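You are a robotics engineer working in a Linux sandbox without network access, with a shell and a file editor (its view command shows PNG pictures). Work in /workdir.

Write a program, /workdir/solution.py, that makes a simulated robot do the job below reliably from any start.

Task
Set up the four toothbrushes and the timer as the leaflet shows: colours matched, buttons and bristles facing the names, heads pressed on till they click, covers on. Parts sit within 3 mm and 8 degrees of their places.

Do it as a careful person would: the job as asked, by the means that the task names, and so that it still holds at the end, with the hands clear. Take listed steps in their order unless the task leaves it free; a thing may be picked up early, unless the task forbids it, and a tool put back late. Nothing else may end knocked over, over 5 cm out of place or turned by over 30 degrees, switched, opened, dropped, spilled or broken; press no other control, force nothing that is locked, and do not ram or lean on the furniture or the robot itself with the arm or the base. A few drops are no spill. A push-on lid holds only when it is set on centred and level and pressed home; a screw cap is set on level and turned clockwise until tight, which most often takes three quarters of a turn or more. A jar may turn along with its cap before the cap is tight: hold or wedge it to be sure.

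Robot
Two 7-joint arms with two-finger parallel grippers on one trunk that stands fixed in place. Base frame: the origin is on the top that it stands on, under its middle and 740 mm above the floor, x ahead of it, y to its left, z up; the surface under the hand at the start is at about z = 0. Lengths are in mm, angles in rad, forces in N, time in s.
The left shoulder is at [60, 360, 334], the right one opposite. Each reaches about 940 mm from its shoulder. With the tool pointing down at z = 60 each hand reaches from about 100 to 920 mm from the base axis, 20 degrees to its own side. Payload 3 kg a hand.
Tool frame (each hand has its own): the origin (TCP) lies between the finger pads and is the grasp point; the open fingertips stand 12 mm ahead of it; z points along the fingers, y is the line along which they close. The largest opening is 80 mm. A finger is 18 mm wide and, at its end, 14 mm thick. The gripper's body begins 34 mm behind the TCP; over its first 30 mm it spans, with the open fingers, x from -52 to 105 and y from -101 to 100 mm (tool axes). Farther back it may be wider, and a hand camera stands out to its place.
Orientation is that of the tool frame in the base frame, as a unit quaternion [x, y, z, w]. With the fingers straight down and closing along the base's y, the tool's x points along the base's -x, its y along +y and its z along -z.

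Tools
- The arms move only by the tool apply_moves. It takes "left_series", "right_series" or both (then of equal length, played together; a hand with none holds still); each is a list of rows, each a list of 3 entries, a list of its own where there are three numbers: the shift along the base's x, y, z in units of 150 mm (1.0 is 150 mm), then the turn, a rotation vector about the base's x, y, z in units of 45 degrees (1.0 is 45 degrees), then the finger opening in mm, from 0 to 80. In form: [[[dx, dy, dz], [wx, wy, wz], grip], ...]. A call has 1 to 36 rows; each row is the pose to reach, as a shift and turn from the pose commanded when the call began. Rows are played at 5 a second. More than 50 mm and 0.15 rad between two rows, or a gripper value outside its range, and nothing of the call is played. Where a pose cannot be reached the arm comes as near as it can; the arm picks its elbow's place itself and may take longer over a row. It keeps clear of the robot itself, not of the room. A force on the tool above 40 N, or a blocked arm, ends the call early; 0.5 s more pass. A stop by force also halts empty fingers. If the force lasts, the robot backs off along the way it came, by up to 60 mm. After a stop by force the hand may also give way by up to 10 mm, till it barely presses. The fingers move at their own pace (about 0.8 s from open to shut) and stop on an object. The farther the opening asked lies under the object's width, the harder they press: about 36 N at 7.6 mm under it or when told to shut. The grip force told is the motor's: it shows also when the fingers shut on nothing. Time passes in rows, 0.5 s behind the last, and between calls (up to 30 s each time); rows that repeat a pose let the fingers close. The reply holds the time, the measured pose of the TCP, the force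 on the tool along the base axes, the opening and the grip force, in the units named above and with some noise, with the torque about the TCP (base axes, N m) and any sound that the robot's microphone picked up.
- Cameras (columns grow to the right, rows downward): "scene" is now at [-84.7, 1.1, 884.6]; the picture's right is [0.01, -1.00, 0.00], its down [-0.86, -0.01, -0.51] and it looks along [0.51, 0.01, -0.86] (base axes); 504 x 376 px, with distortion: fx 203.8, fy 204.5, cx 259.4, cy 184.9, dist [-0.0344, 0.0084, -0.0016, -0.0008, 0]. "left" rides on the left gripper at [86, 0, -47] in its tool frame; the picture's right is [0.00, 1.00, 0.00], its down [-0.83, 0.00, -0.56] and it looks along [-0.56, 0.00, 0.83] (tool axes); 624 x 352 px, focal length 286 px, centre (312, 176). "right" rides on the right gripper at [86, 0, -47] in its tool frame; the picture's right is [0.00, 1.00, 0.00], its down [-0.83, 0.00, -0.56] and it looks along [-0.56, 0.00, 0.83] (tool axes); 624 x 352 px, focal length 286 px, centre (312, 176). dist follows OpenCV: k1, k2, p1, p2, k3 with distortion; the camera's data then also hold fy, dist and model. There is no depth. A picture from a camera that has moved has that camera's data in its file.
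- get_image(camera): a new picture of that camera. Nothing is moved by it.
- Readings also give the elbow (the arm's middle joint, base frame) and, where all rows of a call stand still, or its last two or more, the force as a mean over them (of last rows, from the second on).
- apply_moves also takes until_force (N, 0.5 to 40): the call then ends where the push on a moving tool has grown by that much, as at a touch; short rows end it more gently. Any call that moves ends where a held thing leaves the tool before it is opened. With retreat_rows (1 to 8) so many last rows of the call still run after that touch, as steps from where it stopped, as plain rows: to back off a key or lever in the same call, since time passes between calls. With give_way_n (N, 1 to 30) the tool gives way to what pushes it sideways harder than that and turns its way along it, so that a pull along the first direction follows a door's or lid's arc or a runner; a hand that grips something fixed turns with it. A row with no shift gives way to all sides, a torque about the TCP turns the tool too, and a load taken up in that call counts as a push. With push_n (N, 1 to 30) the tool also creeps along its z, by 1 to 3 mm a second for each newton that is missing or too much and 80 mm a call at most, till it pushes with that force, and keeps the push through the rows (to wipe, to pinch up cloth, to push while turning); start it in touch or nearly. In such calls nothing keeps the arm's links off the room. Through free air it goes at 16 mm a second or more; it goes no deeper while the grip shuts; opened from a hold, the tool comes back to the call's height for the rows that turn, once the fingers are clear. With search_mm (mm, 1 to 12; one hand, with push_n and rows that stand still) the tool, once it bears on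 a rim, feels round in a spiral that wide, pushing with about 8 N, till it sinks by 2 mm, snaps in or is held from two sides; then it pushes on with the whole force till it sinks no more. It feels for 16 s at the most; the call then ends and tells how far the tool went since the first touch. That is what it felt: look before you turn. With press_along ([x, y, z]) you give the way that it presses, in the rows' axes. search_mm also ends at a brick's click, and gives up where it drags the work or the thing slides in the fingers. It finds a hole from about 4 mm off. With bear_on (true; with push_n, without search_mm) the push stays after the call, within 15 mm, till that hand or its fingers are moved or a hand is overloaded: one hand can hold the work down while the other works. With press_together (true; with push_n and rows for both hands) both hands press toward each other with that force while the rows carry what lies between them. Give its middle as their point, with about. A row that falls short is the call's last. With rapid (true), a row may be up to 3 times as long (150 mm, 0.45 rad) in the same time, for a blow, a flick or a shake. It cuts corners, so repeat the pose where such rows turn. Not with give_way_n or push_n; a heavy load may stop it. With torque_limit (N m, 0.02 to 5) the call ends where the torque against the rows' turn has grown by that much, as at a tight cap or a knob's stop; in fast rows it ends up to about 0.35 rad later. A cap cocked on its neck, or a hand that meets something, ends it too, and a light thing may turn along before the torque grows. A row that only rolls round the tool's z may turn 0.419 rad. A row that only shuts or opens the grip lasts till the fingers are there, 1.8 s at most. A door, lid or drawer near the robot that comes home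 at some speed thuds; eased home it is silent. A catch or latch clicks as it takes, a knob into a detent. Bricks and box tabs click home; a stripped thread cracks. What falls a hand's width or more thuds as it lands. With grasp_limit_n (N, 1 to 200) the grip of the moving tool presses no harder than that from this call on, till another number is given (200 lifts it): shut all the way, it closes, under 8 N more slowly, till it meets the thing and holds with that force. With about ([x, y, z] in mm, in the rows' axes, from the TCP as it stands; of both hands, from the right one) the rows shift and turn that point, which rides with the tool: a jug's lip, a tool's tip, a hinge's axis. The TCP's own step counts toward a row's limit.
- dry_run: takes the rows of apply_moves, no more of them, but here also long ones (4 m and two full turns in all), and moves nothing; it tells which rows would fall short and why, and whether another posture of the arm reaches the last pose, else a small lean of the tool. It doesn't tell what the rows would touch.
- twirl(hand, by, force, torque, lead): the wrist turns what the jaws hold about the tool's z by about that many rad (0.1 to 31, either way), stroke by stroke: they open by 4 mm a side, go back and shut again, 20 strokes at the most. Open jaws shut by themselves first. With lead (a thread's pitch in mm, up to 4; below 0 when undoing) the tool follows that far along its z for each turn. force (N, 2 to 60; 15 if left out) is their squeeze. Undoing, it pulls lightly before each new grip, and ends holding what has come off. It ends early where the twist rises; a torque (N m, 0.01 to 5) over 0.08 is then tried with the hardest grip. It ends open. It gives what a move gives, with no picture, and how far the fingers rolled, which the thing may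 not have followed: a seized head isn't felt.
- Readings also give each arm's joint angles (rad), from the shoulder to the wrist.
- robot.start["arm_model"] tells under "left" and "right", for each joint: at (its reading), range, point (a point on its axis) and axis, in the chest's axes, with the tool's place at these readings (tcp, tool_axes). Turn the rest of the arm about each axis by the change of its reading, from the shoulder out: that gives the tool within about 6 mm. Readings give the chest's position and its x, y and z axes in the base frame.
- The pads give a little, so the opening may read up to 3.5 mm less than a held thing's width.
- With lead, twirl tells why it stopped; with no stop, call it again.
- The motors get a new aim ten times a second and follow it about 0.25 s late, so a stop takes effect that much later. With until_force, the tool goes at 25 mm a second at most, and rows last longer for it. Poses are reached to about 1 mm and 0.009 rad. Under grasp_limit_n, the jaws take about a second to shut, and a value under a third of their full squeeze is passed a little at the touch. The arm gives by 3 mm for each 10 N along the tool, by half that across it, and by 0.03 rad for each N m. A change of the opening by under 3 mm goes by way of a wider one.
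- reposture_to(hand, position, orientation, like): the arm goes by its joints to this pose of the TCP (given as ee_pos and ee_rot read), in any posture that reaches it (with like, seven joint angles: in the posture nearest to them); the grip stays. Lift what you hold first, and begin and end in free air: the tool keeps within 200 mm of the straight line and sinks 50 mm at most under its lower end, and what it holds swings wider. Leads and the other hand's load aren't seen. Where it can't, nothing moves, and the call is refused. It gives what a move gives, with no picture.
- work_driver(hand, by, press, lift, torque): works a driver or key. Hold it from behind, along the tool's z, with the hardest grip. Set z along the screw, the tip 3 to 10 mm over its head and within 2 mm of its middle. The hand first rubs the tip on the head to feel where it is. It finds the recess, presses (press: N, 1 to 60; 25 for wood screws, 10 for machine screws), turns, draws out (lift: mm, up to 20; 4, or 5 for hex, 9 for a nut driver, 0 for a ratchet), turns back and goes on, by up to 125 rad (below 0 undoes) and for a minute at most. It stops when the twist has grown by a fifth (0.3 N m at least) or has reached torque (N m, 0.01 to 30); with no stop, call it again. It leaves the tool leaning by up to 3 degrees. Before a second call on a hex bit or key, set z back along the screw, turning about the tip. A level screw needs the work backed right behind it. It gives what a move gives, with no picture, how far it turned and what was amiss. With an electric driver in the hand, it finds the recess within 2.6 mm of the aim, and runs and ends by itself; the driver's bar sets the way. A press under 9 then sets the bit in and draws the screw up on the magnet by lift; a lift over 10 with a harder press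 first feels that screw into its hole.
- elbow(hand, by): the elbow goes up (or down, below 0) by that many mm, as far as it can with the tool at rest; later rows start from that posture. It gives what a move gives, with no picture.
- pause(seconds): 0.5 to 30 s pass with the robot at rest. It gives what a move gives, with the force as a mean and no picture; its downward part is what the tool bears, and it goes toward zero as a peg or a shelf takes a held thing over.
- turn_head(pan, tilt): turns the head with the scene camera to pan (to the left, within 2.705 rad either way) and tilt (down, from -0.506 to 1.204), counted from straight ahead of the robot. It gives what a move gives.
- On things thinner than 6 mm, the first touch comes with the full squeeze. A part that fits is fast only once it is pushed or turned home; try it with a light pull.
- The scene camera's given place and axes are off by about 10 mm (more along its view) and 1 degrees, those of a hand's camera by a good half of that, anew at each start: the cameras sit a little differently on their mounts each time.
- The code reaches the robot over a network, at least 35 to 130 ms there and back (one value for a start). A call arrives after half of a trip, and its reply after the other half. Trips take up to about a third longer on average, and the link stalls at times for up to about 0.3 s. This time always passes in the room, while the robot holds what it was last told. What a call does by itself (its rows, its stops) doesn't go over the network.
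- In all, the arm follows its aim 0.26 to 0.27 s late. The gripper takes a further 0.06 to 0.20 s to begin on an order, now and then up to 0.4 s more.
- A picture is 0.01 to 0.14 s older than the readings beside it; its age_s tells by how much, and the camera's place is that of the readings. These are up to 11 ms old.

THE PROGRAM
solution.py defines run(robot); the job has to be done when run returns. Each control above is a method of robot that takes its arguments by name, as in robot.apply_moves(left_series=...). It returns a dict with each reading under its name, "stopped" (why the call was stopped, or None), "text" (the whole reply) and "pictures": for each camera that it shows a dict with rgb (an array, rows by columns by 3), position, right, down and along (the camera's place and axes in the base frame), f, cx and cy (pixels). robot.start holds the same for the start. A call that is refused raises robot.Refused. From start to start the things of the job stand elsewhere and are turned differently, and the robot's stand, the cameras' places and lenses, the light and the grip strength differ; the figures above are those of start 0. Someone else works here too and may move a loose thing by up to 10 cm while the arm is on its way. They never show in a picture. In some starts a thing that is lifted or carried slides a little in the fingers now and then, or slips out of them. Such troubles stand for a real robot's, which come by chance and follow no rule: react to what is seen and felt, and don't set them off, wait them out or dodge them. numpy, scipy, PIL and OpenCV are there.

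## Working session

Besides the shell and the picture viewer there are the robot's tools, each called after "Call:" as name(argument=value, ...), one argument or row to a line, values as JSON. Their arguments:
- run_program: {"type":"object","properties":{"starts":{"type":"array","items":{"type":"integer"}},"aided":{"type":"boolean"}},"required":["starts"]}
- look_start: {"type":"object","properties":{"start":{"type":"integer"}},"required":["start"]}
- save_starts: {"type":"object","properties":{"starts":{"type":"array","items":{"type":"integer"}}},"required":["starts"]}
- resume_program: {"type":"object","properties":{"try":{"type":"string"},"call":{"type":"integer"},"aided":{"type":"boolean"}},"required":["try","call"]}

Start 0 reads:
t: 0.0
left_ee_pos: [498.7, 344.5, 294.8]
left_ee_rot: [0.0, 1.0, 0.0, 0.0]
left_wrist_force: [0.5, -0.4, 0.1]
left_ft_torque: [-0.01, 0.01, 0.0]
left_opening: 79.8
left_grip_force: 0.1
left_joint angles: [0.059, -0.281, -0.024, 2.48, -0.009, 0.944, 0.042]
left_elbow: [52.5, 362.8, 661.0]
right_ee_pos: [642.0, -106.5, 318.1]
right_ee_rot: [0.0, 1.0, 0.0, 0.0]
right_wrist_force: [0.3, -0.5, 0.7]
right_ft_torque: [0.04, 0.04, 0.05]
right_opening: 80.1
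right_grip_force: 0.1
right_joint angles: [0.326, 0.274, 0.094, 1.742, -0.028, 1.126, 0.429]
right_elbow: [211.6, -301.7, 616.6]
chest position: [-0.0, 0.2, 333.9]
chest axes: [[1.0, -0.0002, 0.0], [0.0002, 1.0, 0.0], [0.0, 0.0, 1.0]]
head pan, tilt: [0.014, 1.033]
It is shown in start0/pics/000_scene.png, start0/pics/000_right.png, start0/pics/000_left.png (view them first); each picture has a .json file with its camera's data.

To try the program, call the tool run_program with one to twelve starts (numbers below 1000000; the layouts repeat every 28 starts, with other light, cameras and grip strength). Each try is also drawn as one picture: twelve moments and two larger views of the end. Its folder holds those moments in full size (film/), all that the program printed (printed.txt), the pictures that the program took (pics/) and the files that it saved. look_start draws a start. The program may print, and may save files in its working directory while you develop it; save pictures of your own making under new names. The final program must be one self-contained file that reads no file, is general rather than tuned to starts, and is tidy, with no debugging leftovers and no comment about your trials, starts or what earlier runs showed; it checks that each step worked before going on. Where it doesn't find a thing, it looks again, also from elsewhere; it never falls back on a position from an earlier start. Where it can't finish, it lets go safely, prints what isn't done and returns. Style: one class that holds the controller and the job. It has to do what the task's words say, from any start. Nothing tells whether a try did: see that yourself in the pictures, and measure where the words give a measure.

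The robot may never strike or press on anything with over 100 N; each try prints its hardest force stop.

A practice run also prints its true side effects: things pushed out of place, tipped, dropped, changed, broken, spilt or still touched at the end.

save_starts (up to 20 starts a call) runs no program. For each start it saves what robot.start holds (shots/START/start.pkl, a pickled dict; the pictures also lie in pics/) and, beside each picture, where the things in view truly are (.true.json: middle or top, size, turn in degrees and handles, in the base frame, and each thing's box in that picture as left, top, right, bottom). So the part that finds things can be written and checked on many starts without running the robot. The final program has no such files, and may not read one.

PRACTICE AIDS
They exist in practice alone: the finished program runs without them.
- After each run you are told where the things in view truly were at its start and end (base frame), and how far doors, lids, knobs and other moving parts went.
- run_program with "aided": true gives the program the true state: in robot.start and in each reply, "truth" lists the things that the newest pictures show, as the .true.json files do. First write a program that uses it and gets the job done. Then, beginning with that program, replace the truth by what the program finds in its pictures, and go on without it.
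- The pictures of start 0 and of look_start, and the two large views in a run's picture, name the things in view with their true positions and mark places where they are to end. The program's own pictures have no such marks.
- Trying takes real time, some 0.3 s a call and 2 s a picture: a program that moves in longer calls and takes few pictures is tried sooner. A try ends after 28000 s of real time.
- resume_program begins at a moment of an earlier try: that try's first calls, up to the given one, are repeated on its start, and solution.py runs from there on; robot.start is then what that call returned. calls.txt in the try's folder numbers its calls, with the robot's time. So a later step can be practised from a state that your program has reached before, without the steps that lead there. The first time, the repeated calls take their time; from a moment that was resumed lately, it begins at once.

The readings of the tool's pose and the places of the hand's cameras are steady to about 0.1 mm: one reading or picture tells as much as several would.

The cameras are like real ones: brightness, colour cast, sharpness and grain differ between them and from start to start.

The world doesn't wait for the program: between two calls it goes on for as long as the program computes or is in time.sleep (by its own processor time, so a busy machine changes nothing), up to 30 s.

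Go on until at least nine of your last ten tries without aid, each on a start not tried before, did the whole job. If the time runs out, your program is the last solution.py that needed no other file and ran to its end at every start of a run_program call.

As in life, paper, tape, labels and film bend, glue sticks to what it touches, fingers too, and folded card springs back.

```bash
cd /workdir; ls -laR . | head -50; cat start0/pics/*.json; nproc; free -g; python3 -V
```

```text
.:
total 16
drwxr-xr-x  4 agent agent 4096 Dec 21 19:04 .
drwxr-xr-x 22 root  root  4096 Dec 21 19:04 ..
drwxr-xr-x  2 agent agent 4096 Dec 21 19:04 pics
drwxr-xr-x  3 agent agent 4096 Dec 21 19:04 start0

./pics:
total 8
drwxr-xr-x 2 agent agent 4096 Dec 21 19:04 .
drwxr-xr-x 4 agent agent 4096 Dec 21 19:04 ..

./start0:
total 12
drwxr-xr-x 3 agent agent 4096 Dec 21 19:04 .
drwxr-xr-x 4 agent agent 4096 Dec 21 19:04 ..
drwxr-xr-x 2 agent agent 4096 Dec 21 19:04 pics

./start0/pics:
total 756
drwxr-xr-x 2 agent agent   4096 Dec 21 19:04 .
drwxr-xr-x 3 agent agent   4096 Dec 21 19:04 ..
-rw-r--r-- 1 agent agent    194 Jan  1  1970 000_left.json
-rw-r--r-- 1 agent agent 249124 Jan  1  1970 000_left.png
-rw-r--r-- 1 agent agent    193 Jan  1  1970 000_right.json
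-rw-r--r-- 1 agent agent 247106 Jan  1  1970 000_right.png
-rw-r--r-- 1 agent agent    272 Jan  1  1970 000_scene.json
-rw-r--r-- 1 agent agent 251148 Jan  1  1970 000_scene.png
{"position": [412.0, 345.3, 341.2], "right": [-0.0002, 1.0, -0.0012], "down": [0.8274, 0.0009, 0.5616], "along": [0.5616, -0.0009, -0.8274], "f": 286.1, "cx": 312.0, "cy": 176.0, "age_s": 0.086}{"position": [556.8, -105.9, 366.1], "right": [0.0002, 1.0, -0.001], "down": [0.8275, 0.0004, 0.5616], "along": [0.5616, -0.0009, -0.8275], "f": 286.1, "cx": 312.0, "cy": 176.0, "age_s": 0.089}{"position": [-84.7, 1.1, 884.6], "right": [0.014, -0.9999, 0.0], "down": [-0.8587, -0.0121, -0.5123], "along": [0.5122, 0.0072, -0.8588], "f": 203.8, "cx": 259.4, "cy": 184.9, "fy": 204.5, "dist": [-0.0344, 0.0084, -0.0016, -0.0008, 0], "model": "radial", "age_s": 0.091}2
               total        used        free      shared  buff/cache   available
Mem:               3           0           3           0           0           3
Swap:              0           0           0
Python 3.13.15
```

View /workdir/start0/pics/000_scene.png

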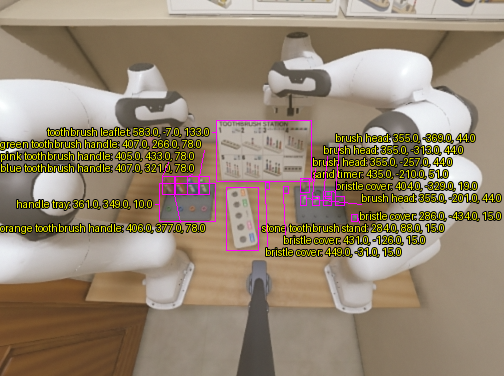

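View /workdir/start0/pics/000_right.png

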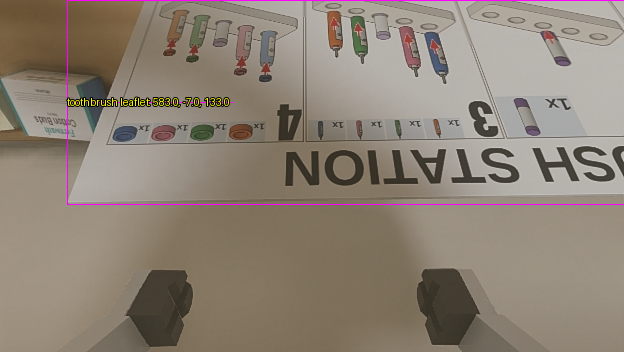

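View /workdir/start0/pics/000_left.png

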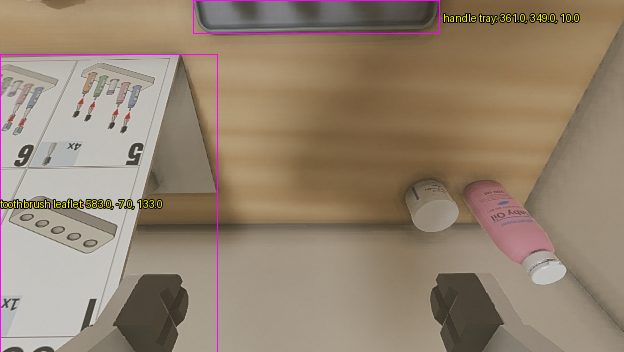

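Call:
save_starts(
  starts=[0,1,2,3,4,5,6,7,8,9,10,11,12,13,14,15,16,17,18,19],
)

```text
shots/0: start.pkl, pics/000_scene.true.json, pics/000_right.true.json, pics/000_left.true.json
shots/1: start.pkl, pics/000_scene.true.json, pics/000_right.true.json, pics/000_left.true.json
shots/2: start.pkl, pics/000_scene.true.json, pics/000_right.true.json, pics/000_left.true.json
shots/3: start.pkl, pics/000_scene.true.json, pics/000_right.true.json, pics/000_left.true.json
shots/4: start.pkl, pics/000_scene.true.json, pics/000_right.true.json, pics/000_left.true.json
shots/5: start.pkl, pics/000_scene.true.json, pics/000_right.true.json, pics/000_left.true.json
shots/6: start.pkl, pics/000_scene.true.json, pics/000_right.true.json, pics/000_left.true.json
shots/7: start.pkl, pics/000_scene.true.json, pics/000_right.true.json, pics/000_left.true.json
shots/8: start.pkl, pics/000_scene.true.json, pics/000_right.true.json, pics/000_left.true.json
shots/9: start.pkl, pics/000_scene.true.json, pics/000_right.true.json, pics/000_left.true.json
shots/10: start.pkl, pics/000_scene.true.json, pics/000_right.true.json, pics/000_left.true.json
shots/11: start.pkl, pics/000_scene.true.json, pics/000_right.true.json, pics/000_left.true.json
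shots/12: start.pkl, pics/000_scene.true.json, pics/000_right.true.json, pics/000_left.true.json
shots/13: start.pkl, pics/000_scene.true.json, pics/000_right.true.json, pics/000_left.true.json
shots/14: start.pkl, pics/000_scene.true.json, pics/000_right.true.json, pics/000_left.true.json
shots/15: start.pkl, pics/000_scene.true.json, pics/000_right.true.json, pics/000_left.true.json
shots/16: start.pkl, pics/000_scene.true.json, pics/000_right.true.json, pics/000_left.true.json
shots/17: start.pkl, pics/000_scene.true.json, pics/000_right.true.json, pics/000_left.true.json
shots/18: start.pkl, pics/000_scene.true.json, pics/000_right.true.json, pics/000_left.true.json
shots/19: start.pkl, pics/000_scene.true.json, pics/000_right.true.json, pics/000_left.true.json
```

Call:
look_start(
  start=1,
)

```text
t: 0.0
left_ee_pos: [542.2, 102.9, 348.1]
left_ee_rot: [0.0, 1.0, 0.0, 0.0]
left_wrist_force: [-0.6, 0.1, 0.2]
left_ft_torque: [0.0, -0.03, -0.04]
left_opening: 80.0
left_grip_force: 0.0
left_joint angles: [0.387, -0.016, 0.103, 2.046, 0.002, 1.112, 0.489]
left_elbow: [126.7, 322.7, 649.0]
right_ee_pos: [519.5, -286.3, 318.2]
right_ee_rot: [0.0, 1.0, 0.0, 0.0]
right_wrist_force: [-0.7, -0.1, -0.2]
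right_ft_torque: [0.0, -0.03, -0.02]
right_opening: 80.0
right_grip_force: 0.0
right_joint angles: [0.082, -0.229, 0.073, 2.361, 0.019, 1.009, 0.145]
right_elbow: [67.4, -352.5, 660.0]
chest position: [0.0, -0.0, 333.9]
chest axes: [[1.0, -0.0002, 0.0], [0.0002, 1.0, 0.0], [0.0, 0.0, 1.0]]
head pan, tilt: [-0.133, 1.087]
pictures: runs/002_start1/pics/000_scene.png, runs/002_start1/pics/000_right.png, runs/002_start1/pics/000_left.png
```

```bash
cd /workdir; ls shots/0 shots/0/pics; cat shots/0/pics/000_scene.true.json; echo; python3 -c "
import pickle
d=pickle.load(open('shots/0/start.pkl','rb'))
for k,v in d.items():
    if k=='pictures':
        for c,p in v.items(): print(c,{a:(b if a!='rgb' else b.shape) for a,b in p.items()})
    else: print(k,':',v)
"; pip list 2>/dev/null
```

```text
shots/0:
pics
start.pkl

shots/0/pics:
000_left.json
000_left.png
000_left.true.json
000_right.json
000_right.png
000_right.true.json
000_scene.json
000_scene.png
000_scene.true.json
{"time_s": 0.0, "things": [{"name": "stone toothbrush stand", "centre": [284.0, 88.0, 15.0], "size": [290.0, 100.0, 30.0], "yaw": 13.0, "tilt": 0, "foot_top_z": [0.0, 30.0], "box": [226, 187, 258, 250]}, {"name": "blue toothbrush handle", "centre": [407.0, 321.0, 78.0], "size": [26.0, 26.0, 148.0], "yaw": -89.0, "tilt": 0, "foot_top_z": [4.0, 152.0], "box": [187, 176, 198, 194]}, {"name": "bristle cover", "centre": [431.0, -126.0, 15.0], "size": [17.0, 20.0, 30.0], "yaw": -151.0, "tilt": 0, "foot_top_z": [0.0, 30.0], "box": [283, 186, 288, 193]}, {"name": "pink toothbrush handle", "centre": [405.0, 433.0, 78.0], "size": [26.0, 26.0, 148.0], "yaw": -89.0, "tilt": 0, "foot_top_z": [4.0, 152.0], "box": [162, 176, 175, 194]}, {"name": "bristle cover", "centre": [404.0, -329.0, 19.0], "size": [17.0, 20.0,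 30.0], "yaw": 18.0, "tilt": 0, "foot_top_z": [4.0, 34.0], "box": [325, 191, 331, 198]}, {"name": "green toothbrush handle", "centre": [407.0, 266.0, 78.0], "size": [26.0, 26.0, 148.0], "yaw": -89.0, "tilt": 0, "foot_top_z": [4.0, 152.0], "box": [199, 176, 209, 194]}, {"name": "bristle cover", "centre": [449.0, -31.0, 15.0], "size": [17.0, 20.0, 30.0], "yaw": 69.0, "tilt": 0, "foot_top_z": [0.0, 30.0], "box": [265, 182, 269, 189]}, {"name": "orange toothbrush handle", "centre": [406.0, 377.0, 78.0], "size": [26.0, 26.0, 148.0], "yaw": -89.0, "tilt": 0, "foot_top_z": [4.0, 152.0], "box": [174, 176, 187, 194]}, {"name": "bristle cover", "centre": [286.0, -434.0, 15.0], "size": [17.0, 20.0, 30.0], "yaw": 68.0, "tilt": 0, "foot_top_z": [0.0, 30.0], "box": [351, 214, 357, 221]}, {"name": "sand timer", "centre": [435.0, -210.0, 51.0], "size": [26.0, 26.0, 94.0], "yaw": -92.0, "tilt": 0, "foot_top_z": [4.0, 98.0], "box": [300, 178, 309, 192]}, {"name": "brush head", "centre": [355.0, -201.0, 44.0], "size": [14.0, 18.0, 80.0], "yaw": -90.0, "tilt": 0, "foot_top_z": [4.0, 84.0], "box": [300, 195, 306, 205]}, {"name": "brush head", "centre": [355.0, -257.0, 44.0], "size": [14.0, 18.0, 80.0], "yaw": -90.0, "tilt": 0, "foot_top_z": [4.0, 84.0], "box": [312, 196, 319, 205]}, {"name": "brush head", "centre": [355.0, -313.0, 44.0], "size": [14.0, 18.0, 80.0], "yaw": -90.0, "tilt": 0, "foot_top_z": [4.0, 84.0], "box": [323, 196, 331, 205]}, {"name": "brush head", "centre": [355.0, -369.0, 44.0], "size": [14.0, 18.0, 80.0], "yaw": -90.0, "tilt": 0, "foot_top_z": [4.0, 84.0], "box": [335, 196, 344, 205]}, {"name": "toothbrush leaflet", "centre": [583.0, -7.0, 133.0], "size": [420.0, 193.0, 265.0], "yaw": -89.0, "tilt": 0, "foot_top_z": [0.0, 265.0], "box": [216, 120, 311, 181]}, {"name":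 "handle tray", "centre": [361.0, 349.0, 10.0], "size": [240.0, 200.0, 20.0], "yaw": -89.0, "tilt": 0, "foot_top_z": [0.0, 20.0], "box": [159, 183, 215, 221]}]}
stopped : None
text : t: 0.0
left_ee_pos: [498.7, 344.5, 294.8]
left_ee_rot: [0.0, 1.0, 0.0, 0.0]
left_wrist_force: [0.5, -0.4, 0.1]
left_ft_torque: [-0.01, 0.01, 0.0]
left_opening: 79.8
left_grip_force: 0.1
left_joint angles: [0.059, -0.281, -0.024, 2.48, -0.009, 0.944, 0.042]
left_elbow: [52.5, 362.8, 661.0]
right_ee_pos: [642.0, -106.5, 318.1]
right_ee_rot: [0.0, 1.0, 0.0, 0.0]
right_wrist_force: [0.3, -0.5, 0.7]
right_ft_torque: [0.04, 0.04, 0.05]
right_opening: 80.1
right_grip_force: 0.1
right_joint angles: [0.326, 0.274, 0.094, 1.742, -0.028, 1.126, 0.429]
right_elbow: [211.6, -301.7, 616.6]
chest position: [-0.0, 0.2, 333.9]
chest axes: [[1.0, -0.0002, 0.0], [0.0002, 1.0, 0.0], [0.0, 0.0, 1.0]]
head pan, tilt: [0.014, 1.033]
t : 0.0
left_ee_pos : [498.7, 344.5, 294.8]
left_ee_rot : [0.0, 1.0, 0.0, 0.0]
left_wrist_force : [0.5, -0.4, 0.1]
left_ft_torque : [-0.01, 0.01, 0.0]
left_opening : 79.8
left_grip_force : 0.1
left_joint angles : [0.059, -0.281, -0.024, 2.48, -0.009, 0.944, 0.042]
left_elbow : [52.5, 362.8, 661.0]
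right_ee_pos : [642.0, -106.5, 318.1]
right_ee_rot : [0.0, 1.0, 0.0, 0.0]
right_wrist_force : [0.3, -0.5, 0.7]
right_ft_torque : [0.04, 0.04, 0.05]
right_opening : 80.1
right_grip_force : 0.1
right_joint angles : [0.326, 0.274, 0.094, 1.742, -0.028, 1.126, 0.429]
right_elbow : [211.6, -301.7, 616.6]
chest position : [-0.0, 0.2, 333.9]
chest axes : [[1.0, -0.0002, 0.0], [0.0002, 1.0, 0.0], [0.0, 0.0, 1.0]]
head pan, tilt : [0.014, 1.033]
scene {'position': array([-84.7,   1.1, 884.6]), 'right': array([ 0.014 , -0.9999,  0.    ]), 'down': array([-0.8587, -0.0121, -0.5123]), 'along': array([ 0.5122,  0.0072, -0.8588]), 'f': 203.8, 'cx': 259.4, 'cy': 184.9, 'fy': 204.5, 'dist': array([-0.0344,  0.0084, -0.0016, -0.0008,  0.    ]), 'model': 'radial', 'age_s': 0.091, 'rgb': (376, 504, 3)}
right {'position': array([ 556.8, -105.9,  366.1]), 'right': array([ 2.e-04,  1.e+00, -1.e-03]), 'down': array([8.275e-01, 4.000e-04, 5.616e-01]), 'along': array([ 0.5616, -0.0009, -0.8275]), 'f': 286.1, 'cx': 312.0, 'cy': 176.0, 'age_s': 0.089, 'rgb': (352, 624, 3)}
left {'position': array([412. , 345.3, 341.2]), 'right': array([-2.0e-04,  1.0e+00, -1.2e-03]), 'down': array([0.8274, 0.0009, 0.5616]), 'along': array([ 0.5616, -0.0009, -0.8274]), 'f': 286.1, 'cx': 312.0, 'cy': 176.0, 'age_s': 0.086, 'rgb': (352, 624, 3)}
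arm_model : {'left': {'at': [0.05952, -0.28135, -0.02374, 2.47941, -0.00803, 0.94352, 0.04154], 'range': [[-2.86234, 2.86234], [-1.72788, 1.72788], [-2.86234, 2.86234], [0.10472, 3.03687], [-2.86234, 2.86234], [-0.57596, 3.12414], [-3.64774, 2.07694]], 'point': [[60.0, 360.0, 0.0], [60.0, 360.0, 0.0], [-27.6, 365.2, 303.6], [51.6, 362.5, 326.5], [410.7, 348.2, 167.9], [410.7, 348.2, 167.9], [498.6, 344.5, 60.9]], 'axis': [[0.0, 0.0, -1.0], [0.0596, 0.9982, 0.0], [0.2771, -0.0165, -0.9607], [0.0368, 0.9993, -0.0066], [-0.8089, 0.0337, 0.587], [0.0416, 0.9991, 0.0], [0.0, 0.0, 1.0]], 'slides': [False, False, False, False, False, False, False], 'tcp': [498.6, 344.5, -39.1], 'tool_axes': [[-1.0, 0.0001, 0.0], [0.0001, 1.0, 0.0], [0.0, 0.0, -1.0]]}, 'right': {'at': [0.32655, 0.27471, 0.09372, 1.74271, -0.0281, 1.12521, 0.42935], 'range': [[-2.86234, 2.86234], [-1.72788, 1.72788], [-2.86234, 2.86234], [0.10472, 3.03687], [-2.86234, 2.86234], [-0.57596, 3.12414], [-3.64774, 2.07694]], 'point': [[60.0, -360.0, 0.0], [60.0, -360.0, 0.0], [141.2, -332.5, 304.2], [213.6, -299.8, 281.9], [562.0, -143.0, 191.0], [562.0, -143.0, 191.0], [642.1, -106.4, 84.0]], 'axis': [[0.0, 0.0, 1.0], [-0.3208, 0.9471, 0.0], [0.2569, 0.087, 0.9625], [-0.4047, 0.9141, 0.0254], [0.8207, 0.3754, -0.4307], [-0.4159, 0.9094, 0.0], [0.0003, 0.0001, -1.0]], 'slides': [False, False, False, False, False, False, False], 'tcp': [642.1, -106.4, -16.0], 'tool_axes': [[-1.0, 0.0004, -0.0003], [0.0004, 1.0, 0.0001], [0.0003, 0.0001, -1.0]]}}
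```

View /workdir/runs/002_start1/pics/000_scene.png

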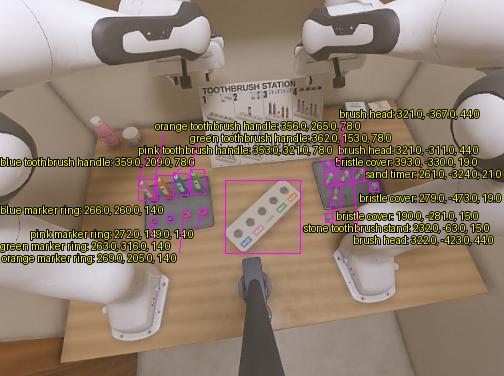

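Call:
save_starts(
  starts=[20,21,22,23,24,25,26,27,28,29,56,57],
)

```text
shots/20: start.pkl, pics/000_scene.true.json, pics/000_right.true.json, pics/000_left.true.json
shots/21: start.pkl, pics/000_scene.true.json, pics/000_right.true.json, pics/000_left.true.json
shots/22: start.pkl, pics/000_scene.true.json, pics/000_right.true.json, pics/000_left.true.json
shots/23: start.pkl, pics/000_scene.true.json, pics/000_right.true.json, pics/000_left.true.json
shots/24: start.pkl, pics/000_scene.true.json, pics/000_right.true.json, pics/000_left.true.json
shots/25: start.pkl, pics/000_scene.true.json, pics/000_right.true.json, pics/000_left.true.json
shots/26: start.pkl, pics/000_scene.true.json, pics/000_right.true.json, pics/000_left.true.json
shots/27: start.pkl, pics/000_scene.true.json, pics/000_right.true.json, pics/000_left.true.json
shots/28: start.pkl, pics/000_scene.true.json, pics/000_right.true.json, pics/000_left.true.json
shots/29: start.pkl, pics/000_scene.true.json, pics/000_right.true.json, pics/000_left.true.json
shots/56: start.pkl, pics/000_scene.true.json, pics/000_right.true.json, pics/000_left.true.json
shots/57: start.pkl, pics/000_scene.true.json, pics/000_right.true.json, pics/000_left.true.json
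```

```bash
cd /workdir; python3 -c "
import json,glob
for s in range(20):
    seen={}
    for c in ['scene','left','right']:
        for t in json.load(open(f'shots/{s}/pics/000_{c}.true.json'))['things']:
            seen[(t['name'],tuple(t['centre']))]=t
    print('== start',s)
    for k in sorted(seen):
        t=seen[k]; print('  ',t['name'],t['centre'],t['size'],t['yaw'],t['tilt'],t['foot_top_z'],{a:b for a,b in t.items() if a not in ('name','centre','size','yaw','tilt','foot_top_z','box')} or '')
" | head -200
```

```text
== start 0
   blue toothbrush handle [407.0, 321.0, 78.0] [26.0, 26.0, 148.0] -89.0 0 [4.0, 152.0] 
   bristle cover [286.0, -434.0, 15.0] [17.0, 20.0, 30.0] 68.0 0 [0.0, 30.0] 
   bristle cover [404.0, -329.0, 19.0] [17.0, 20.0, 30.0] 18.0 0 [4.0, 34.0] 
   bristle cover [431.0, -126.0, 15.0] [17.0, 20.0, 30.0] -151.0 0 [0.0, 30.0] 
   bristle cover [449.0, -31.0, 15.0] [17.0, 20.0, 30.0] 69.0 0 [0.0, 30.0] 
   brush head [355.0, -369.0, 44.0] [14.0, 18.0, 80.0] -90.0 0 [4.0, 84.0] 
   brush head [355.0, -313.0, 44.0] [14.0, 18.0, 80.0] -90.0 0 [4.0, 84.0] 
   brush head [355.0, -257.0, 44.0] [14.0, 18.0, 80.0] -90.0 0 [4.0, 84.0] 
   brush head [355.0, -201.0, 44.0] [14.0, 18.0, 80.0] -90.0 0 [4.0, 84.0] 
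   green toothbrush handle [407.0, 266.0, 78.0] [26.0, 26.0, 148.0] -89.0 0 [4.0, 152.0] 
   handle tray [361.0, 349.0, 10.0] [240.0, 200.0, 20.0] -89.0 0 [0.0, 20.0] 
   orange toothbrush handle [406.0, 377.0, 78.0] [26.0, 26.0, 148.0] -89.0 0 [4.0, 152.0] 
   pink toothbrush handle [405.0, 433.0, 78.0] [26.0, 26.0, 148.0] -89.0 0 [4.0, 152.0] 
   sand timer [435.0, -210.0, 51.0] [26.0, 26.0, 94.0] -92.0 0 [4.0, 98.0] 
   stone toothbrush stand [284.0, 88.0, 15.0] [290.0, 100.0, 30.0] 13.0 0 [0.0, 30.0] 
   toothbrush leaflet [583.0, -7.0, 133.0] [420.0, 193.0, 265.0] -89.0 0 [0.0, 265.0] 
== start 1
   blue marker ring [266.0, 260.0, 14.0] [21.0, 21.0, 8.0] -87.0 0 [10.0, 18.0] 
   blue toothbrush handle [359.0, 209.0, 78.0] [26.0, 26.0, 148.0] -87.0 0 [4.0, 152.0] 
   bristle cover [190.0, -281.0, 15.0] [17.0, 20.0, 30.0] 67.0 0 [0.0, 30.0] 
   bristle cover [279.0, -473.0, 19.0] [17.0, 20.0, 30.0] 179.0 0 [4.0, 34.0] 
   bristle cover [393.0, -330.0, 19.0] [17.0, 20.0, 30.0] -59.0 0 [4.0, 34.0] 
   brush head [321.0, -367.0, 44.0] [14.0, 18.0, 80.0] -90.0 0 [4.0, 84.0] 
   brush head [321.0, -311.0, 44.0] [14.0, 18.0, 80.0] -90.0 0 [4.0, 84.0] 
   brush head [322.0, -423.0, 44.0] [14.0, 18.0, 80.0] -90.0 0 [4.0, 84.0] 
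   green marker ring [263.0, 316.0, 14.0] [21.0, 21.0, 8.0] -87.0 0 [10.0, 18.0] 
   green toothbrush handle [362.0, 153.0, 78.0] [26.0, 26.0, 148.0] -87.0 0 [4.0, 152.0] 
   orange marker ring [269.0, 205.0, 14.0] [21.0, 21.0, 8.0] -87.0 0 [10.0, 18.0] 
   orange toothbrush handle [356.0, 265.0, 78.0] [26.0, 26.0, 148.0] -87.0 0 [4.0, 152.0] 
   pink marker ring [272.0, 149.0, 14.0] [21.0, 21.0, 8.0] -87.0 0 [10.0, 18.0] 
   pink toothbrush handle [353.0, 321.0, 78.0] [26.0, 26.0, 148.0] -87.0 0 [4.0, 152.0] 
   sand timer [261.0, -324.0, 21.0] [26.0, 26.0, 94.0] -116.0 97 [0.0, 42.0] 
   stone toothbrush stand [232.0, -63.0, 15.0] [290.0, 100.0, 30.0] -53.0 0 [0.0, 30.0] 
== start 2Traceback (most recent call last):
  File "<string>", line 10, in <module>
    t=seen[k]; print('  ',t['name'],t['centre'],t['size'],t['yaw'],t['tilt'],t['foot_top_z'],{a:b for a,b in t.items() if a not in ('name','centre','size','yaw','tilt','foot_top_z','box')} or '')
                                                ~^^^^^^^^
KeyError: 'size'
```

```bash
cd /workdir; python3 -c "
import json,glob
for s in range(2,30):
    seen={}
    for c in ['scene','left','right']:
        for t in json.load(open(f'shots/{s}/pics/000_{c}.true.json'))['things']:
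            seen[(t['name'],tuple(t.get('centre',[0])))]=t
    print('== start',s)
    for k in sorted(seen):
        t=seen[k]
        if 'size' not in t: print('  ???',t); continue
        print('  ',t['name'][:18],[int(x) for x in t['centre']],t['yaw'],t['tilt'],end=';')
    print()
"
```

```text
== start 2
  ??? {'name': 'baby oil bottle flip lid', 'centre': [675.0, 495.0, 147.0], 'handles': [[658.0, 493.0, 147.0]], 'moves': 'turns', 'axis': [-0.14, 0.99, 0.0], 'pivot': [692.0, 497.0, 143.0], 'now': -0.0, 'shut_open': [0.0, 150.0]}
   blue toothbrush ha [406, 214, 78] -95.0 0;   bristle cover [258, -250, 15] 62.0 0;   bristle cover [410, -428, 19] 70.0 0;   bristle cover [427, -140, 15] 45.0 0;   brush head [355, -469, 44] -90.0 0;   brush head [355, -413, 44] -90.0 0;   brush head [355, -357, 44] -90.0 0;   brush head [355, -301, 44] -90.0 0;   cotton bud box [685, -515, 20] -96.0 0;   face cream jar lid [685, 415, 42] -100.0 0;   green toothbrush h [401, 159, 78] -95.0 0;   orange toothbrush  [410, 270, 78] -95.0 0;   pink toothbrush ha [415, 326, 78] -95.0 0;   sand timer [492, -515, 47] 118.0 0;   stone toothbrush s [221, -44, 15] 164.0 0;
== start 3
   blue toothbrush ha [402, 221, 78] -91.0 0;   bristle cover [201, -371, 15] -127.0 0;   bristle cover [401, -467, 19] -50.0 0;   bristle cover [423, -93, 15] -63.0 0;   bristle cover [498, -356, 15] -31.0 0;   brush head [355, -469, 44] -90.0 0;   brush head [355, -413, 44] -90.0 0;   brush head [355, -357, 44] -90.0 0;   brush head [355, -301, 44] -90.0 0;   brush head tray [355, -385, 10] -90.0 0;   cotton bud box [685, -515, 20] -96.0 0;   green toothbrush h [401, 165, 78] -91.0 0;   orange toothbrush  [403, 277, 78] -91.0 0;   pink toothbrush ha [404, 333, 78] -91.0 0;   stone toothbrush s [227, -48, 15] 48.0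 0;   toothbrush leaflet [603, -10, 133] -85.0 0;
== start 4
   blue marker ring [315, 272, 14] -96.0 0;   blue toothbrush ha [398, 207, 78] -96.0 0;   bristle cover [393, -65, 15] -54.0 0;   bristle cover [414, -423, 19] 155.0 0;   bristle cover [431, -336, 19] 89.0 0;   brush head [352, -313, 44] -87.0 0;   brush head [354, -369, 44] -87.0 0;   brush head [357, -425, 44] -87.0 0;   green marker ring [321, 328, 14] -96.0 0;   green toothbrush h [393, 151, 78] -96.0 0;   orange marker ring [309, 216, 14] -96.0 0;   orange toothbrush  [404, 263, 78] -96.0 0;   pink marker ring [303, 161, 14] -96.0 0;   pink toothbrush ha [410, 318, 78] -96.0 0;   sand timer [293, -606, 47] 18.0 0;   stone toothbrush s [208, -64, 15] 129.0 0;
== start 5
   blue marker ring [256, 376, 14] -88.0 0;   blue toothbrush ha [348, 323, 78] -88.0 0;   bristle cover [109, -137, 15] -172.0 0;   bristle cover [181, -137, 15] -83.0 0;   bristle cover [266, -359, 19] -144.0 0;   bristle cover [364, -445, 15] -128.0 0;   brush head [308, -200, 44] -90.0 0;   brush head [309, -368, 44] -90.0 0;   brush head [309, -312, 44] -90.0 0;   brush head [309, -256, 44] -90.0 0;   green toothbrush h [349, 267, 78] -88.0 0;   orange marker ring [258, 320, 14] -88.0 0;   orange toothbrush  [346, 379, 78] -88.0 0;   pink marker ring [259, 265, 14] -88.0 0;   pink toothbrush ha [345, 435, 78] -88.0 0;   stone toothbrush s [232, 42, 15] 44.0 0;
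== start 6
  ??? {'name': 'baby oil bottle flip lid', 'centre': [675.0, 545.0, 147.0], 'handles': [[658.0, 543.0, 147.0]], 'moves': 'turns', 'axis': [-0.14, 0.99, 0.0], 'pivot': [692.0, 547.0, 143.0], 'now': -0.0, 'shut_open': [0.0, 150.0]}
   blue toothbrush ha [400, 257, 78] -90.0 0;   bristle cover [202, -337, 15] -120.0 0;   bristle cover [218, -202, 15] -164.0 0;   bristle cover [408, -435, 19] 22.0 0;   bristle cover [503, -268, 15] -31.0 0;   brush head [368, -259, 44] -89.0 0;   brush head [369, -315, 44] -89.0 0;   brush head [370, -371, 44] -89.0 0;   brush head [372, -427, 44] -89.0 0;   face cream jar lid [685, 465, 42] -100.0 0;   green toothbrush h [400, 201, 78] -90.0 0;   orange toothbrush  [400, 313, 78] -90.0 0;   pink toothbrush ha [400, 369, 78] -90.0 0;   sand timer [228, -289, 47] 53.0 0;   stone toothbrush s [244, -26, 15] -138.0 0;
== start 7
   blue toothbrush ha [409, 314, 78] -90.0 0;   bristle cover [212, -336, 15] 161.0 0;   bristle cover [315, -457, 15] 106.0 0;   bristle cover [414, -334, 19] -135.0 0;   bristle cover [511, -268, 15] -22.0 0;   brush head [357, -372, 44] -94.0 0;   brush head [361, -316, 44] -94.0 0;   brush head [365, -260, 44] -94.0 0;   brush head [369, -204, 44] -94.0 0;   cotton bud box [685, -415, 20] -96.0 0;   green toothbrush h [409, 258, 78] -90.0 0;   orange toothbrush  [409, 370, 78] -90.0 0;   pink toothbrush ha [410, 426, 78] -90.0 0;   sand timer [211, -193, 47] -151.0 0;   stone toothbrush s [307, 0, 15] 137.0 0;   toothbrush leaflet [593, 137, 133] -87.0 0;
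== start 8
   blue toothbrush ha [400, 307, 78] -90.0 0;   bristle cover [394, -449, 15] -123.0 0;   bristle cover [430, -67, 15] -174.0 0;   bristle cover [502, -302, 15] 109.0 0;   bristle cover [503, -227, 15] 108.0 0;   brush head [355, -369, 44] -90.0 0;   brush head [355, -313, 44] -90.0 0;   brush head [355, -257, 44] -90.0 0;   brush head [355, -201, 44] -90.0 0;   cotton bud box [685, -415, 20] -96.0 0;   green toothbrush h [400, 251, 78] -90.0 0;   orange toothbrush  [400, 363, 78] -90.0 0;   pink toothbrush ha [400, 419, 78] -90.0 0;   sand timer [225, -250, 47] -89.0 0;   stone toothbrush s [221, -2, 15] -128.0 0;   toothbrush leaflet [619, 93, 133] -87.0 0;
== start 9
   blue toothbrush ha [404, 209, 78] -88.0 0;   bristle cover [352, -590, 15] 120.0 0;   bristle cover [399, -456, 19] 113.0 0;   bristle cover [410, -159, 15] -105.0 0;   bristle cover [412, -303, 19] -136.0 0;   brush head [355, -469, 44] -90.0 0;   brush head [355, -413, 44] -90.0 0;   brush head [355, -357, 44] -90.0 0;   brush head [355, -301, 44] -90.0 0;   brush head tray [355, -385, 10] -90.0 0;   green toothbrush h [406, 153, 78] -88.0 0;   orange toothbrush  [401, 265, 78] -88.0 0;   pink toothbrush ha [399, 321, 78] -88.0 0;   sand timer [217, -226, 47] 97.0 0;   stone toothbrush s [215, -96, 15] -158.0 0;   toothbrush leaflet [612, -44, 133] -91.0 0;
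== start 10
   blue marker ring [306, 263, 14] -92.0 0;   blue toothbrush ha [395, 204, 78] -92.0 0;   bristle cover [217, -330, 15] 137.0 0;   bristle cover [244, -192, 15] -171.0 0;   bristle cover [422, -134, 15] -163.0 0;   bristle cover [481, -341, 15] 25.0 0;   brush head [355, -357, 44] -90.0 0;   brush head [355, -301, 44] -90.0 0;   green marker ring [308, 319, 14] -92.0 0;   green toothbrush h [393, 148, 78] -92.0 0;   orange marker ring [305, 207, 14] -92.0 0;   orange toothbrush  [396, 260, 78] -92.0 0;   pink marker ring [303, 151, 14] -92.0 0;   pink toothbrush ha [398, 316, 78] -92.0 0;   sand timer [491, -402, 47] -85.0 0;   stone toothbrush s [238, -55, 15] 17.0 0;
== start 11
  ??? {'name': 'baby oil bottle flip lid', 'centre': [675.0, 595.0, 147.0], 'handles': [[658.0, 593.0, 147.0]], 'moves': 'turns', 'axis': [-0.14, 0.99, 0.0], 'pivot': [692.0, 597.0, 143.0], 'now': -0.0, 'shut_open': [0.0, 150.0]}
   blue toothbrush ha [412, 307, 78] -87.0 0;   bristle cover [215, -72, 15] -130.0 0;   bristle cover [217, -347, 15] -25.0 0;   bristle cover [223, -207, 15] -40.0 0;   bristle cover [401, -256, 19] -46.0 0;   brush head [355, -369, 44] -90.0 0;   brush head [355, -313, 44] -90.0 0;   brush head [355, -257, 44] -90.0 0;   brush head [355, -201, 44] -90.0 0;   green toothbrush h [415, 251, 78] -87.0 0;   orange toothbrush  [409, 363, 78] -87.0 0;   pink toothbrush ha [406, 419, 78] -87.0 0;   sand timer [274, -184, 51] 114.0 0;   stone toothbrush s [255, 134, 15] 180.0 0;   toothbrush leaflet [612, -20, 133] -96.0 0;
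== start 12
   blue toothbrush ha [399, 318, 78] -87.0 0;   bristle cover [188, -85, 15] -108.0 0;   bristle cover [318, -150, 15] 52.0 0;   bristle cover [375, -449, 15] 113.0 0;   bristle cover [492, -455, 15] 16.0 0;   brush head [355, -369, 44] -90.0 0;   brush head [355, -313, 44] -90.0 0;   brush head [355, -257, 44] -90.0 0;   brush head [355, -201, 44] -90.0 0;   green toothbrush h [402, 262, 78] -87.0 0;   handle tray [352, 343, 10] -87.0 0;   orange toothbrush  [396, 374, 78] -87.0 0;   pink toothbrush ha [392, 430, 78] -87.0 0;   sand timer [508, -305, 47] 89.0 0;   stone toothbrush s [262, 44, 15] 1.0 0;   toothbrush leaflet [590, 27, 133] -92.0 0;
== start 13
   blue marker ring [308, 271, 14] -82.0 0;   blue toothbrush ha [404, 227, 78] -82.0 0;   bristle cover [222, -355, 15] 104.0 0;   bristle cover [390, -394, 19] 95.0 0;   bristle cover [441, -207, 15] 103.0 0;   bristle cover [507, -382, 15] 153.0 0;   brush head [355, -357, 44] -90.0 0;   brush head [355, -301, 44] -90.0 0;   green marker ring [300, 326, 14] -82.0 0;   green toothbrush h [412, 172, 78] -82.0 0;   orange marker ring [315, 215, 14] -82.0 0;   orange toothbrush  [397, 283, 78] -82.0 0;   pink marker ring [323, 160, 14] -82.0 0;   pink toothbrush ha [390, 338, 78] -82.0 0;   sand timer [298, -551, 47] 70.0 0;   stone toothbrush s [236, -114, 15] -163.0 0;
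== start 14
   blue marker ring [314, 317, 14] -85.0 0;   blue toothbrush ha [409, 270, 78] -84.0 0;   bristle cover [197, -374, 15] -18.0 0;   bristle cover [202, -455, 15] -155.0 0;   bristle cover [330, -185, 15] 111.0 0;   bristle cover [494, -332, 15] -78.0 0;   brush head [355, -307, 44] -90.0 0;   brush head [355, -251, 44] -90.0 0;   green marker ring [309, 373, 14] -85.0 0;   green toothbrush h [414, 214, 78] -84.0 0;   orange marker ring [319, 261, 14] -85.0 0;   orange toothbrush  [404, 325, 78] -84.0 0;   pink marker ring [325, 205, 14] -85.0 0;   pink toothbrush ha [398, 381, 78] -84.0 0;   sand timer [318, -253, 51] -90.0 0;   stone toothbrush s [271, 32, 15] -167.0 0;
== start 15
  ??? {'name': 'baby oil bottle flip lid', 'centre': [675.0, 495.0, 147.0], 'handles': [[658.0, 493.0, 147.0]], 'moves': 'turns', 'axis': [-0.14, 0.99, 0.0], 'pivot': [692.0, 497.0, 143.0], 'now': -0.0, 'shut_open': [0.0, 150.0]}
   blue toothbrush ha [408, 211, 78] -93.0 0;   bristle cover [223, -440, 15] 72.0 0;   bristle cover [287, -371, 19] -133.0 0;   bristle cover [393, -101, 15] -175.0 0;   bristle cover [467, -368, 15] 109.0 0;   brush head [354, -298, 44] -89.0 0;   brush head [355, -410, 44] -89.0 0;   brush head [355, -354, 44] -89.0 0;   brush head [356, -466, 44] -89.0 0;   green toothbrush h [405, 155, 78] -93.0 0;   orange toothbrush  [411, 267, 78] -93.0 0;   pink toothbrush ha [414, 323, 78] -93.0 0;   sand timer [610, -348, 47] -46.0 0;   stone toothbrush s [221, -60, 15] -116.0 0;   toothbrush leaflet [606, -60, 133] -87.0 0;
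== start 16
   blue marker ring [309, 371, 14] -94.0 0;   blue toothbrush ha [395, 309, 78] -94.0 0;   bristle cover [212, -194, 15] -66.0 0;   bristle cover [225, -291, 15] 166.0 0;   bristle cover [268, -490, 15] 177.0 0;   bristle cover [403, -85, 15] 161.0 0;   brush head [371, -265, 44] -90.0 0;   brush head [371, -209, 44] -90.0 0;   green marker ring [313, 427, 14] -94.0 0;   green toothbrush h [391, 253, 78] -94.0 0;   orange marker ring [305, 315, 14] -94.0 0;   orange toothbrush  [399, 364, 78] -94.0 0;   pink marker ring [301, 259, 14] -94.0 0;   pink toothbrush ha [403, 420, 78] -94.0 0;   sand timer [292, -116, 47] -120.0 0;   stone toothbrush s [301, 68, 15] 149.0 0;
== start 17
   blue toothbrush ha [399, 304, 78] -92.0 0;   bristle cover [208, -308, 15] 117.0 0;   bristle cover [376, -456, 15] -84.0 0;   bristle cover [438, -355, 19] 8.0 0;   bristle cover [441, -83, 15] 136.0 0;   brush head [355, -313, 44] -90.0 0;   brush head [355, -257, 44] -90.0 0;   brush head [355, -201, 44] -90.0 0;   green marker ring [314, 419, 14] -92.0 0;   green toothbrush h [397, 248, 78] -92.0 0;   orange marker ring [309, 307, 14] -92.0 0;   orange toothbrush  [401, 360, 78] -92.0 0;   pink marker ring [307, 251, 14] -92.0 0;   pink toothbrush ha [403, 416, 78] -92.0 0;   sand timer [500, -304, 47] 75.0 0;   stone toothbrush s [217, 24, 15] 113.0 0;
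== start 18
   blue toothbrush ha [391, 220, 78] -85.0 0;   bristle cover [205, -259, 15] 43.0 0;   bristle cover [209, -46, 15] -125.0 0;   bristle cover [441, -478, 19] 6.0 0;   brush head [355, -469, 44] -90.0 0;   brush head [355, -413, 44] -90.0 0;   brush head [355, -357, 44] -90.0 0;   brush head [355, -301, 44] -90.0 0;   brush head tray [355, -385, 10] -90.0 0;   face cream jar lid [685, 415, 42] -100.0 0;   green toothbrush h [395, 164, 78] -85.0 0;   orange toothbrush  [386, 276, 78] -85.0 0;   pink toothbrush ha [382, 332, 78] -85.0 0;   sand timer [215, -316, 47] 130.0 0;   stone toothbrush s [280, -173, 15] -179.0 0;   toothbrush leaflet [627, -8, 133] -90.0 0;
== start 19
  ??? {'name': 'baby oil bottle flip lid', 'centre': [675.0, 495.0, 147.0], 'handles': [[658.0, 493.0, 147.0]], 'moves': 'turns', 'axis': [-0.14, 0.99, 0.0], 'pivot': [692.0, 497.0, 143.0], 'now': -0.0, 'shut_open': [0.0, 150.0]}
   blue toothbrush ha [409, 211, 78] -89.0 0;   bristle cover [320, -542, 15] 3.0 0;   bristle cover [401, -57, 15] -90.0 0;   bristle cover [427, -438, 19] -70.0 0;   bristle cover [456, -167, 15] -18.0 0;   brush head [355, -469, 44] -90.0 0;   brush head [355, -413, 44] -90.0 0;   brush head [355, -357, 44] -90.0 0;   brush head [355, -301, 44] -90.0 0;   green toothbrush h [410, 155, 78] -89.0 0;   orange toothbrush  [408, 267, 78] -89.0 0;   pink toothbrush ha [407, 323, 78] -89.0 0;   sand timer [306, -285, 51] 160.0 0;   stone toothbrush s [189, -60, 15] -118.0 0;   toothbrush leaflet [596, -58, 133] -91.0 0;
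== start 20
   blue toothbrush ha [410, 206, 78] -91.0 0;   bristle cover [212, -289, 15] 121.0 0;   bristle cover [434, -283, 19] -111.0 0;   bristle cover [437, -567, 15] 178.0 0;   bristle cover [438, -51, 15] -31.0 0;   brush head [355, -469, 44] -90.0 0;   brush head [355, -413, 44] -90.0 0;   brush head [355, -357, 44] -90.0 0;   brush head [355, -301, 44] -90.0 0;   brush head tray [355, -385, 10] -90.0 0;   green toothbrush h [409, 150, 78] -91.0 0;   orange toothbrush  [412, 262, 78] -91.0 0;   pink toothbrush ha [413, 318, 78] -91.0 0;   sand timer [503, -360, 47] -62.0 0;   stone toothbrush s [236, -69, 15] 134.0 0;   toothbrush leaflet [603, -22, 133] -87.0 0;
== start 21
  ??? {'name': 'baby oil bottle flip lid', 'centre': [675.0, 645.0, 147.0], 'handles': [[658.0, 643.0, 147.0]], 'moves': 'turns', 'axis': [-0.14, 0.99, 0.0], 'pivot': [692.0, 647.0, 143.0], 'now': -0.0, 'shut_open': [0.0, 150.0]}
   blue toothbrush ha [392, 361, 78] -89.0 0;   bristle cover [244, 153, 15] 155.0 0;   bristle cover [387, -292, 19] 134.0 0;   bristle cover [447, -384, 15] 21.0 0;   bristle cover [512, -228, 15] 117.0 0;   brush head [349, -314, 44] -94.0 0;   brush head [353, -258, 44] -94.0 0;   brush head [356, -202, 44] -94.0 0;   brush head [360, -147, 44] -94.0 0;   green toothbrush h [393, 305, 78] -89.0 0;   orange toothbrush  [391, 417, 78] -89.0 0;   pink toothbrush ha [390, 473, 78] -89.0 0;   sand timer [200, -188, 47] -44.0 0;   stone toothbrush s [345, 84, 15] -99.0 0;   toothbrush leaflet [612, 64, 133] -90.0 0;
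== start 22
  ??? {'name': 'baby oil bottle flip lid', 'centre': [625.0, 595.0, 147.0], 'handles': [[608.0, 593.0, 147.0]], 'moves': 'turns', 'axis': [-0.14, 0.99, 0.0], 'pivot': [642.0, 597.0, 143.0], 'now': -0.0, 'shut_open': [0.0, 150.0]}
   blue toothbrush ha [350, 307, 78] -90.0 0;   bristle cover [272, -147, 15] 48.0 0;   bristle cover [364, -189, 19] 131.0 0;   bristle cover [389, -321, 19] -99.0 0;   bristle cover [442, -304, 15] 39.0 0;   brush head [305, -369, 44] -90.0 0;   brush head [305, -313, 44] -90.0 0;   brush head [305, -257, 44] -90.0 0;   brush head [305, -201, 44] -90.0 0;   face cream jar lid [635, 515, 42] -100.0 0;   green toothbrush h [350, 251, 78] -90.0 0;   orange toothbrush  [350, 363, 78] -90.0 0;   pink toothbrush ha [350, 419, 78] -90.0 0;   sand timer [259, -465, 47] 131.0 0;   stone toothbrush s [206, 121, 15] -170.0 0;
== start 23
   blue marker ring [311, 458, 14] -88.0 0;   blue toothbrush ha [403, 405, 78] -88.0 0;   bristle cover [207, -42, 15] 98.0 0;   bristle cover [228, -309, 15] 129.0 0;   bristle cover [249, -360, 15] 125.0 0;   bristle cover [414, 118, 15] 21.0 0;   brush head [355, -157, 44] -90.0 0;   brush head [355, -101, 44] -90.0 0;   green marker ring [309, 514, 14] -88.0 0;   green toothbrush h [404, 349, 78] -88.0 0;   orange marker ring [313, 402, 14] -88.0 0;   orange toothbrush  [401, 461, 78] -88.0 0;   pink marker ring [314, 346, 14] -88.0 0;   pink toothbrush ha [399, 517, 78] -88.0 0;   sand timer [424, 39, 47] -120.0 0;   stone toothbrush s [322, 101, 15] -85.0 0;
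== start 24
  ??? {'name': 'baby oil bottle flip lid', 'centre': [625.0, 545.0, 147.0], 'handles': [[608.0, 543.0, 147.0]], 'moves': 'turns', 'axis': [-0.14, 0.99, 0.0], 'pivot': [642.0, 547.0, 143.0], 'now': -0.0, 'shut_open': [0.0, 150.0]}
   blue toothbrush ha [360, 261, 78] -90.0 0;   bristle cover [163, -172, 15] 174.0 0;   bristle cover [307, -498, 15] 84.0 0;   bristle cover [366, -432, 19] 176.0 0;   bristle cover [428, -415, 15] 136.0 0;   brush head [285, -414, 44] -93.0 0;   brush head [288, -358, 44] -93.0 0;   brush head [291, -302, 44] -93.0 0;   brush head [295, -246, 44] -93.0 0;   green toothbrush h [360, 205, 78] -90.0 0;   orange toothbrush  [361, 317, 78] -90.0 0;   pink toothbrush ha [361, 373, 78] -90.0 0;   sand timer [378, 1, 47] -18.0 0;   stone toothbrush s [275, -25, 15] -90.0 0;   toothbrush leaflet [527, -61, 133] -90.0 0;
== start 25
   blue marker ring [310, 263, 14] -90.0 0;   blue toothbrush ha [400, 207, 78] -90.0 0;   bristle cover [291, -551, 15] 23.0 0;   bristle cover [420, -284, 19] 159.0 0;   bristle cover [433, -456, 19] 54.0 0;   bristle cover [504, -353, 15] -52.0 0;   brush head [355, -357, 44] -90.0 0;   brush head [355, -301, 44] -90.0 0;   green marker ring [310, 319, 14] -90.0 0;   green toothbrush h [400, 151, 78] -90.0 0;   orange marker ring [310, 207, 14] -90.0 0;   orange toothbrush  [400, 263, 78] -90.0 0;   pink marker ring [310, 151, 14] -90.0 0;   pink toothbrush ha [400, 319, 78] -90.0 0;   sand timer [229, -221, 47] -129.0 0;   stone toothbrush s [318, 11, 15] 166.0 0;
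== start 26
   blue toothbrush ha [413, 422, 78] -87.0 0;   bristle cover [235, -297, 15] -37.0 0;   bristle cover [303, -353, 15] -1.0 0;   bristle cover [426, 15, 15] -19.0 0;   bristle cover [507, -270, 15] 3.0 0;   brush head [366, -264, 44] -92.0 0;   brush head [368, -208, 44] -92.0 0;   brush head [370, -152, 44] -92.0 0;   brush head [372, -96, 44] -92.0 0;   green toothbrush h [416, 366, 78] -87.0 0;   handle tray [367, 448, 10] -87.0 0;   orange toothbrush  [410, 478, 78] -87.0 0;   pink toothbrush ha [407, 534, 78] -87.0 0;   sand timer [239, -72, 47] -4.0 0;   stone toothbrush s [230, 110, 15] 15.0 0;   toothbrush leaflet [629, 102, 133] -89.0 0;
== start 27
   blue marker ring [309, 324, 14] -92.0 0;   blue toothbrush ha [397, 265, 78] -92.0 0;   bristle cover [219, -109, 15] 161.0 0;   bristle cover [253, -501, 15] 23.0 0;   bristle cover [271, -357, 19] 16.0 0;   bristle cover [432, -187, 15] 45.0 0;   brush head [355, -363, 44] -90.0 0;   brush head [355, -307, 44] -90.0 0;   brush head [355, -251, 44] -90.0 0;   green marker ring [311, 380, 14] -92.0 0;   green toothbrush h [395, 209, 78] -92.0 0;   orange marker ring [307, 268, 14] -92.0 0;   orange toothbrush  [399, 321, 78] -92.0 0;   pink toothbrush ha [401, 377, 78] -92.0 0;   sand timer [402, -296, 51] 165.0 0;   stone toothbrush s [328, -7, 15] -101.0 0;
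== start 28
   blue toothbrush ha [407, 322, 78] -89.0 0;   bristle cover [286, -434, 15] 68.0 0;   bristle cover [404, -329, 19] 18.0 0;   bristle cover [431, -126, 15] -151.0 0;   bristle cover [449, -31, 15] 69.0 0;   brush head [355, -369, 44] -90.0 0;   brush head [355, -313, 44] -90.0 0;   brush head [355, -257, 44] -90.0 0;   brush head [355, -201, 44] -90.0 0;   green toothbrush h [407, 266, 78] -89.0 0;   handle tray [361, 349, 10] -89.0 0;   orange toothbrush  [406, 378, 78] -89.0 0;   pink toothbrush ha [405, 434, 78] -89.0 0;   sand timer [435, -210, 51] -92.0 0;   stone toothbrush s [284, 88, 15] 13.0 0;   toothbrush leaflet [583, -7, 133] -89.0 0;
== start 29
  ??? {'name': 'baby oil bottle flip lid', 'centre': [625.0, 495.0, 147.0], 'handles': [[608.0, 493.0, 147.0]], 'moves': 'turns', 'axis': [-0.14, 0.99, 0.0], 'pivot': [642.0, 497.0, 143.0], 'now': -0.0, 'shut_open': [0.0, 150.0]}
   blue toothbrush ha [359, 209, 78] -87.0 0;   bristle cover [190, -281, 15] 67.0 0;   bristle cover [279, -473, 19] 179.0 0;   bristle cover [393, -330, 19] -59.0 0;   brush head [321, -367, 44] -90.0 0;   brush head [321, -311, 44] -90.0 0;   brush head [322, -479, 44] -90.0 0;   brush head [322, -423, 44] -90.0 0;   cotton bud box [635, -515, 20] -96.0 0;   green toothbrush h [362, 153, 78] -87.0 0;   orange toothbrush  [356, 265, 78] -87.0 0;   pink toothbrush ha [353, 321, 78] -87.0 0;   sand timer [261, -324, 21] -116.0 97;   stone toothbrush s [232, -63, 15] -53.0 0;   toothbrush leaflet [541, -107, 133] -92.0 0;
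```

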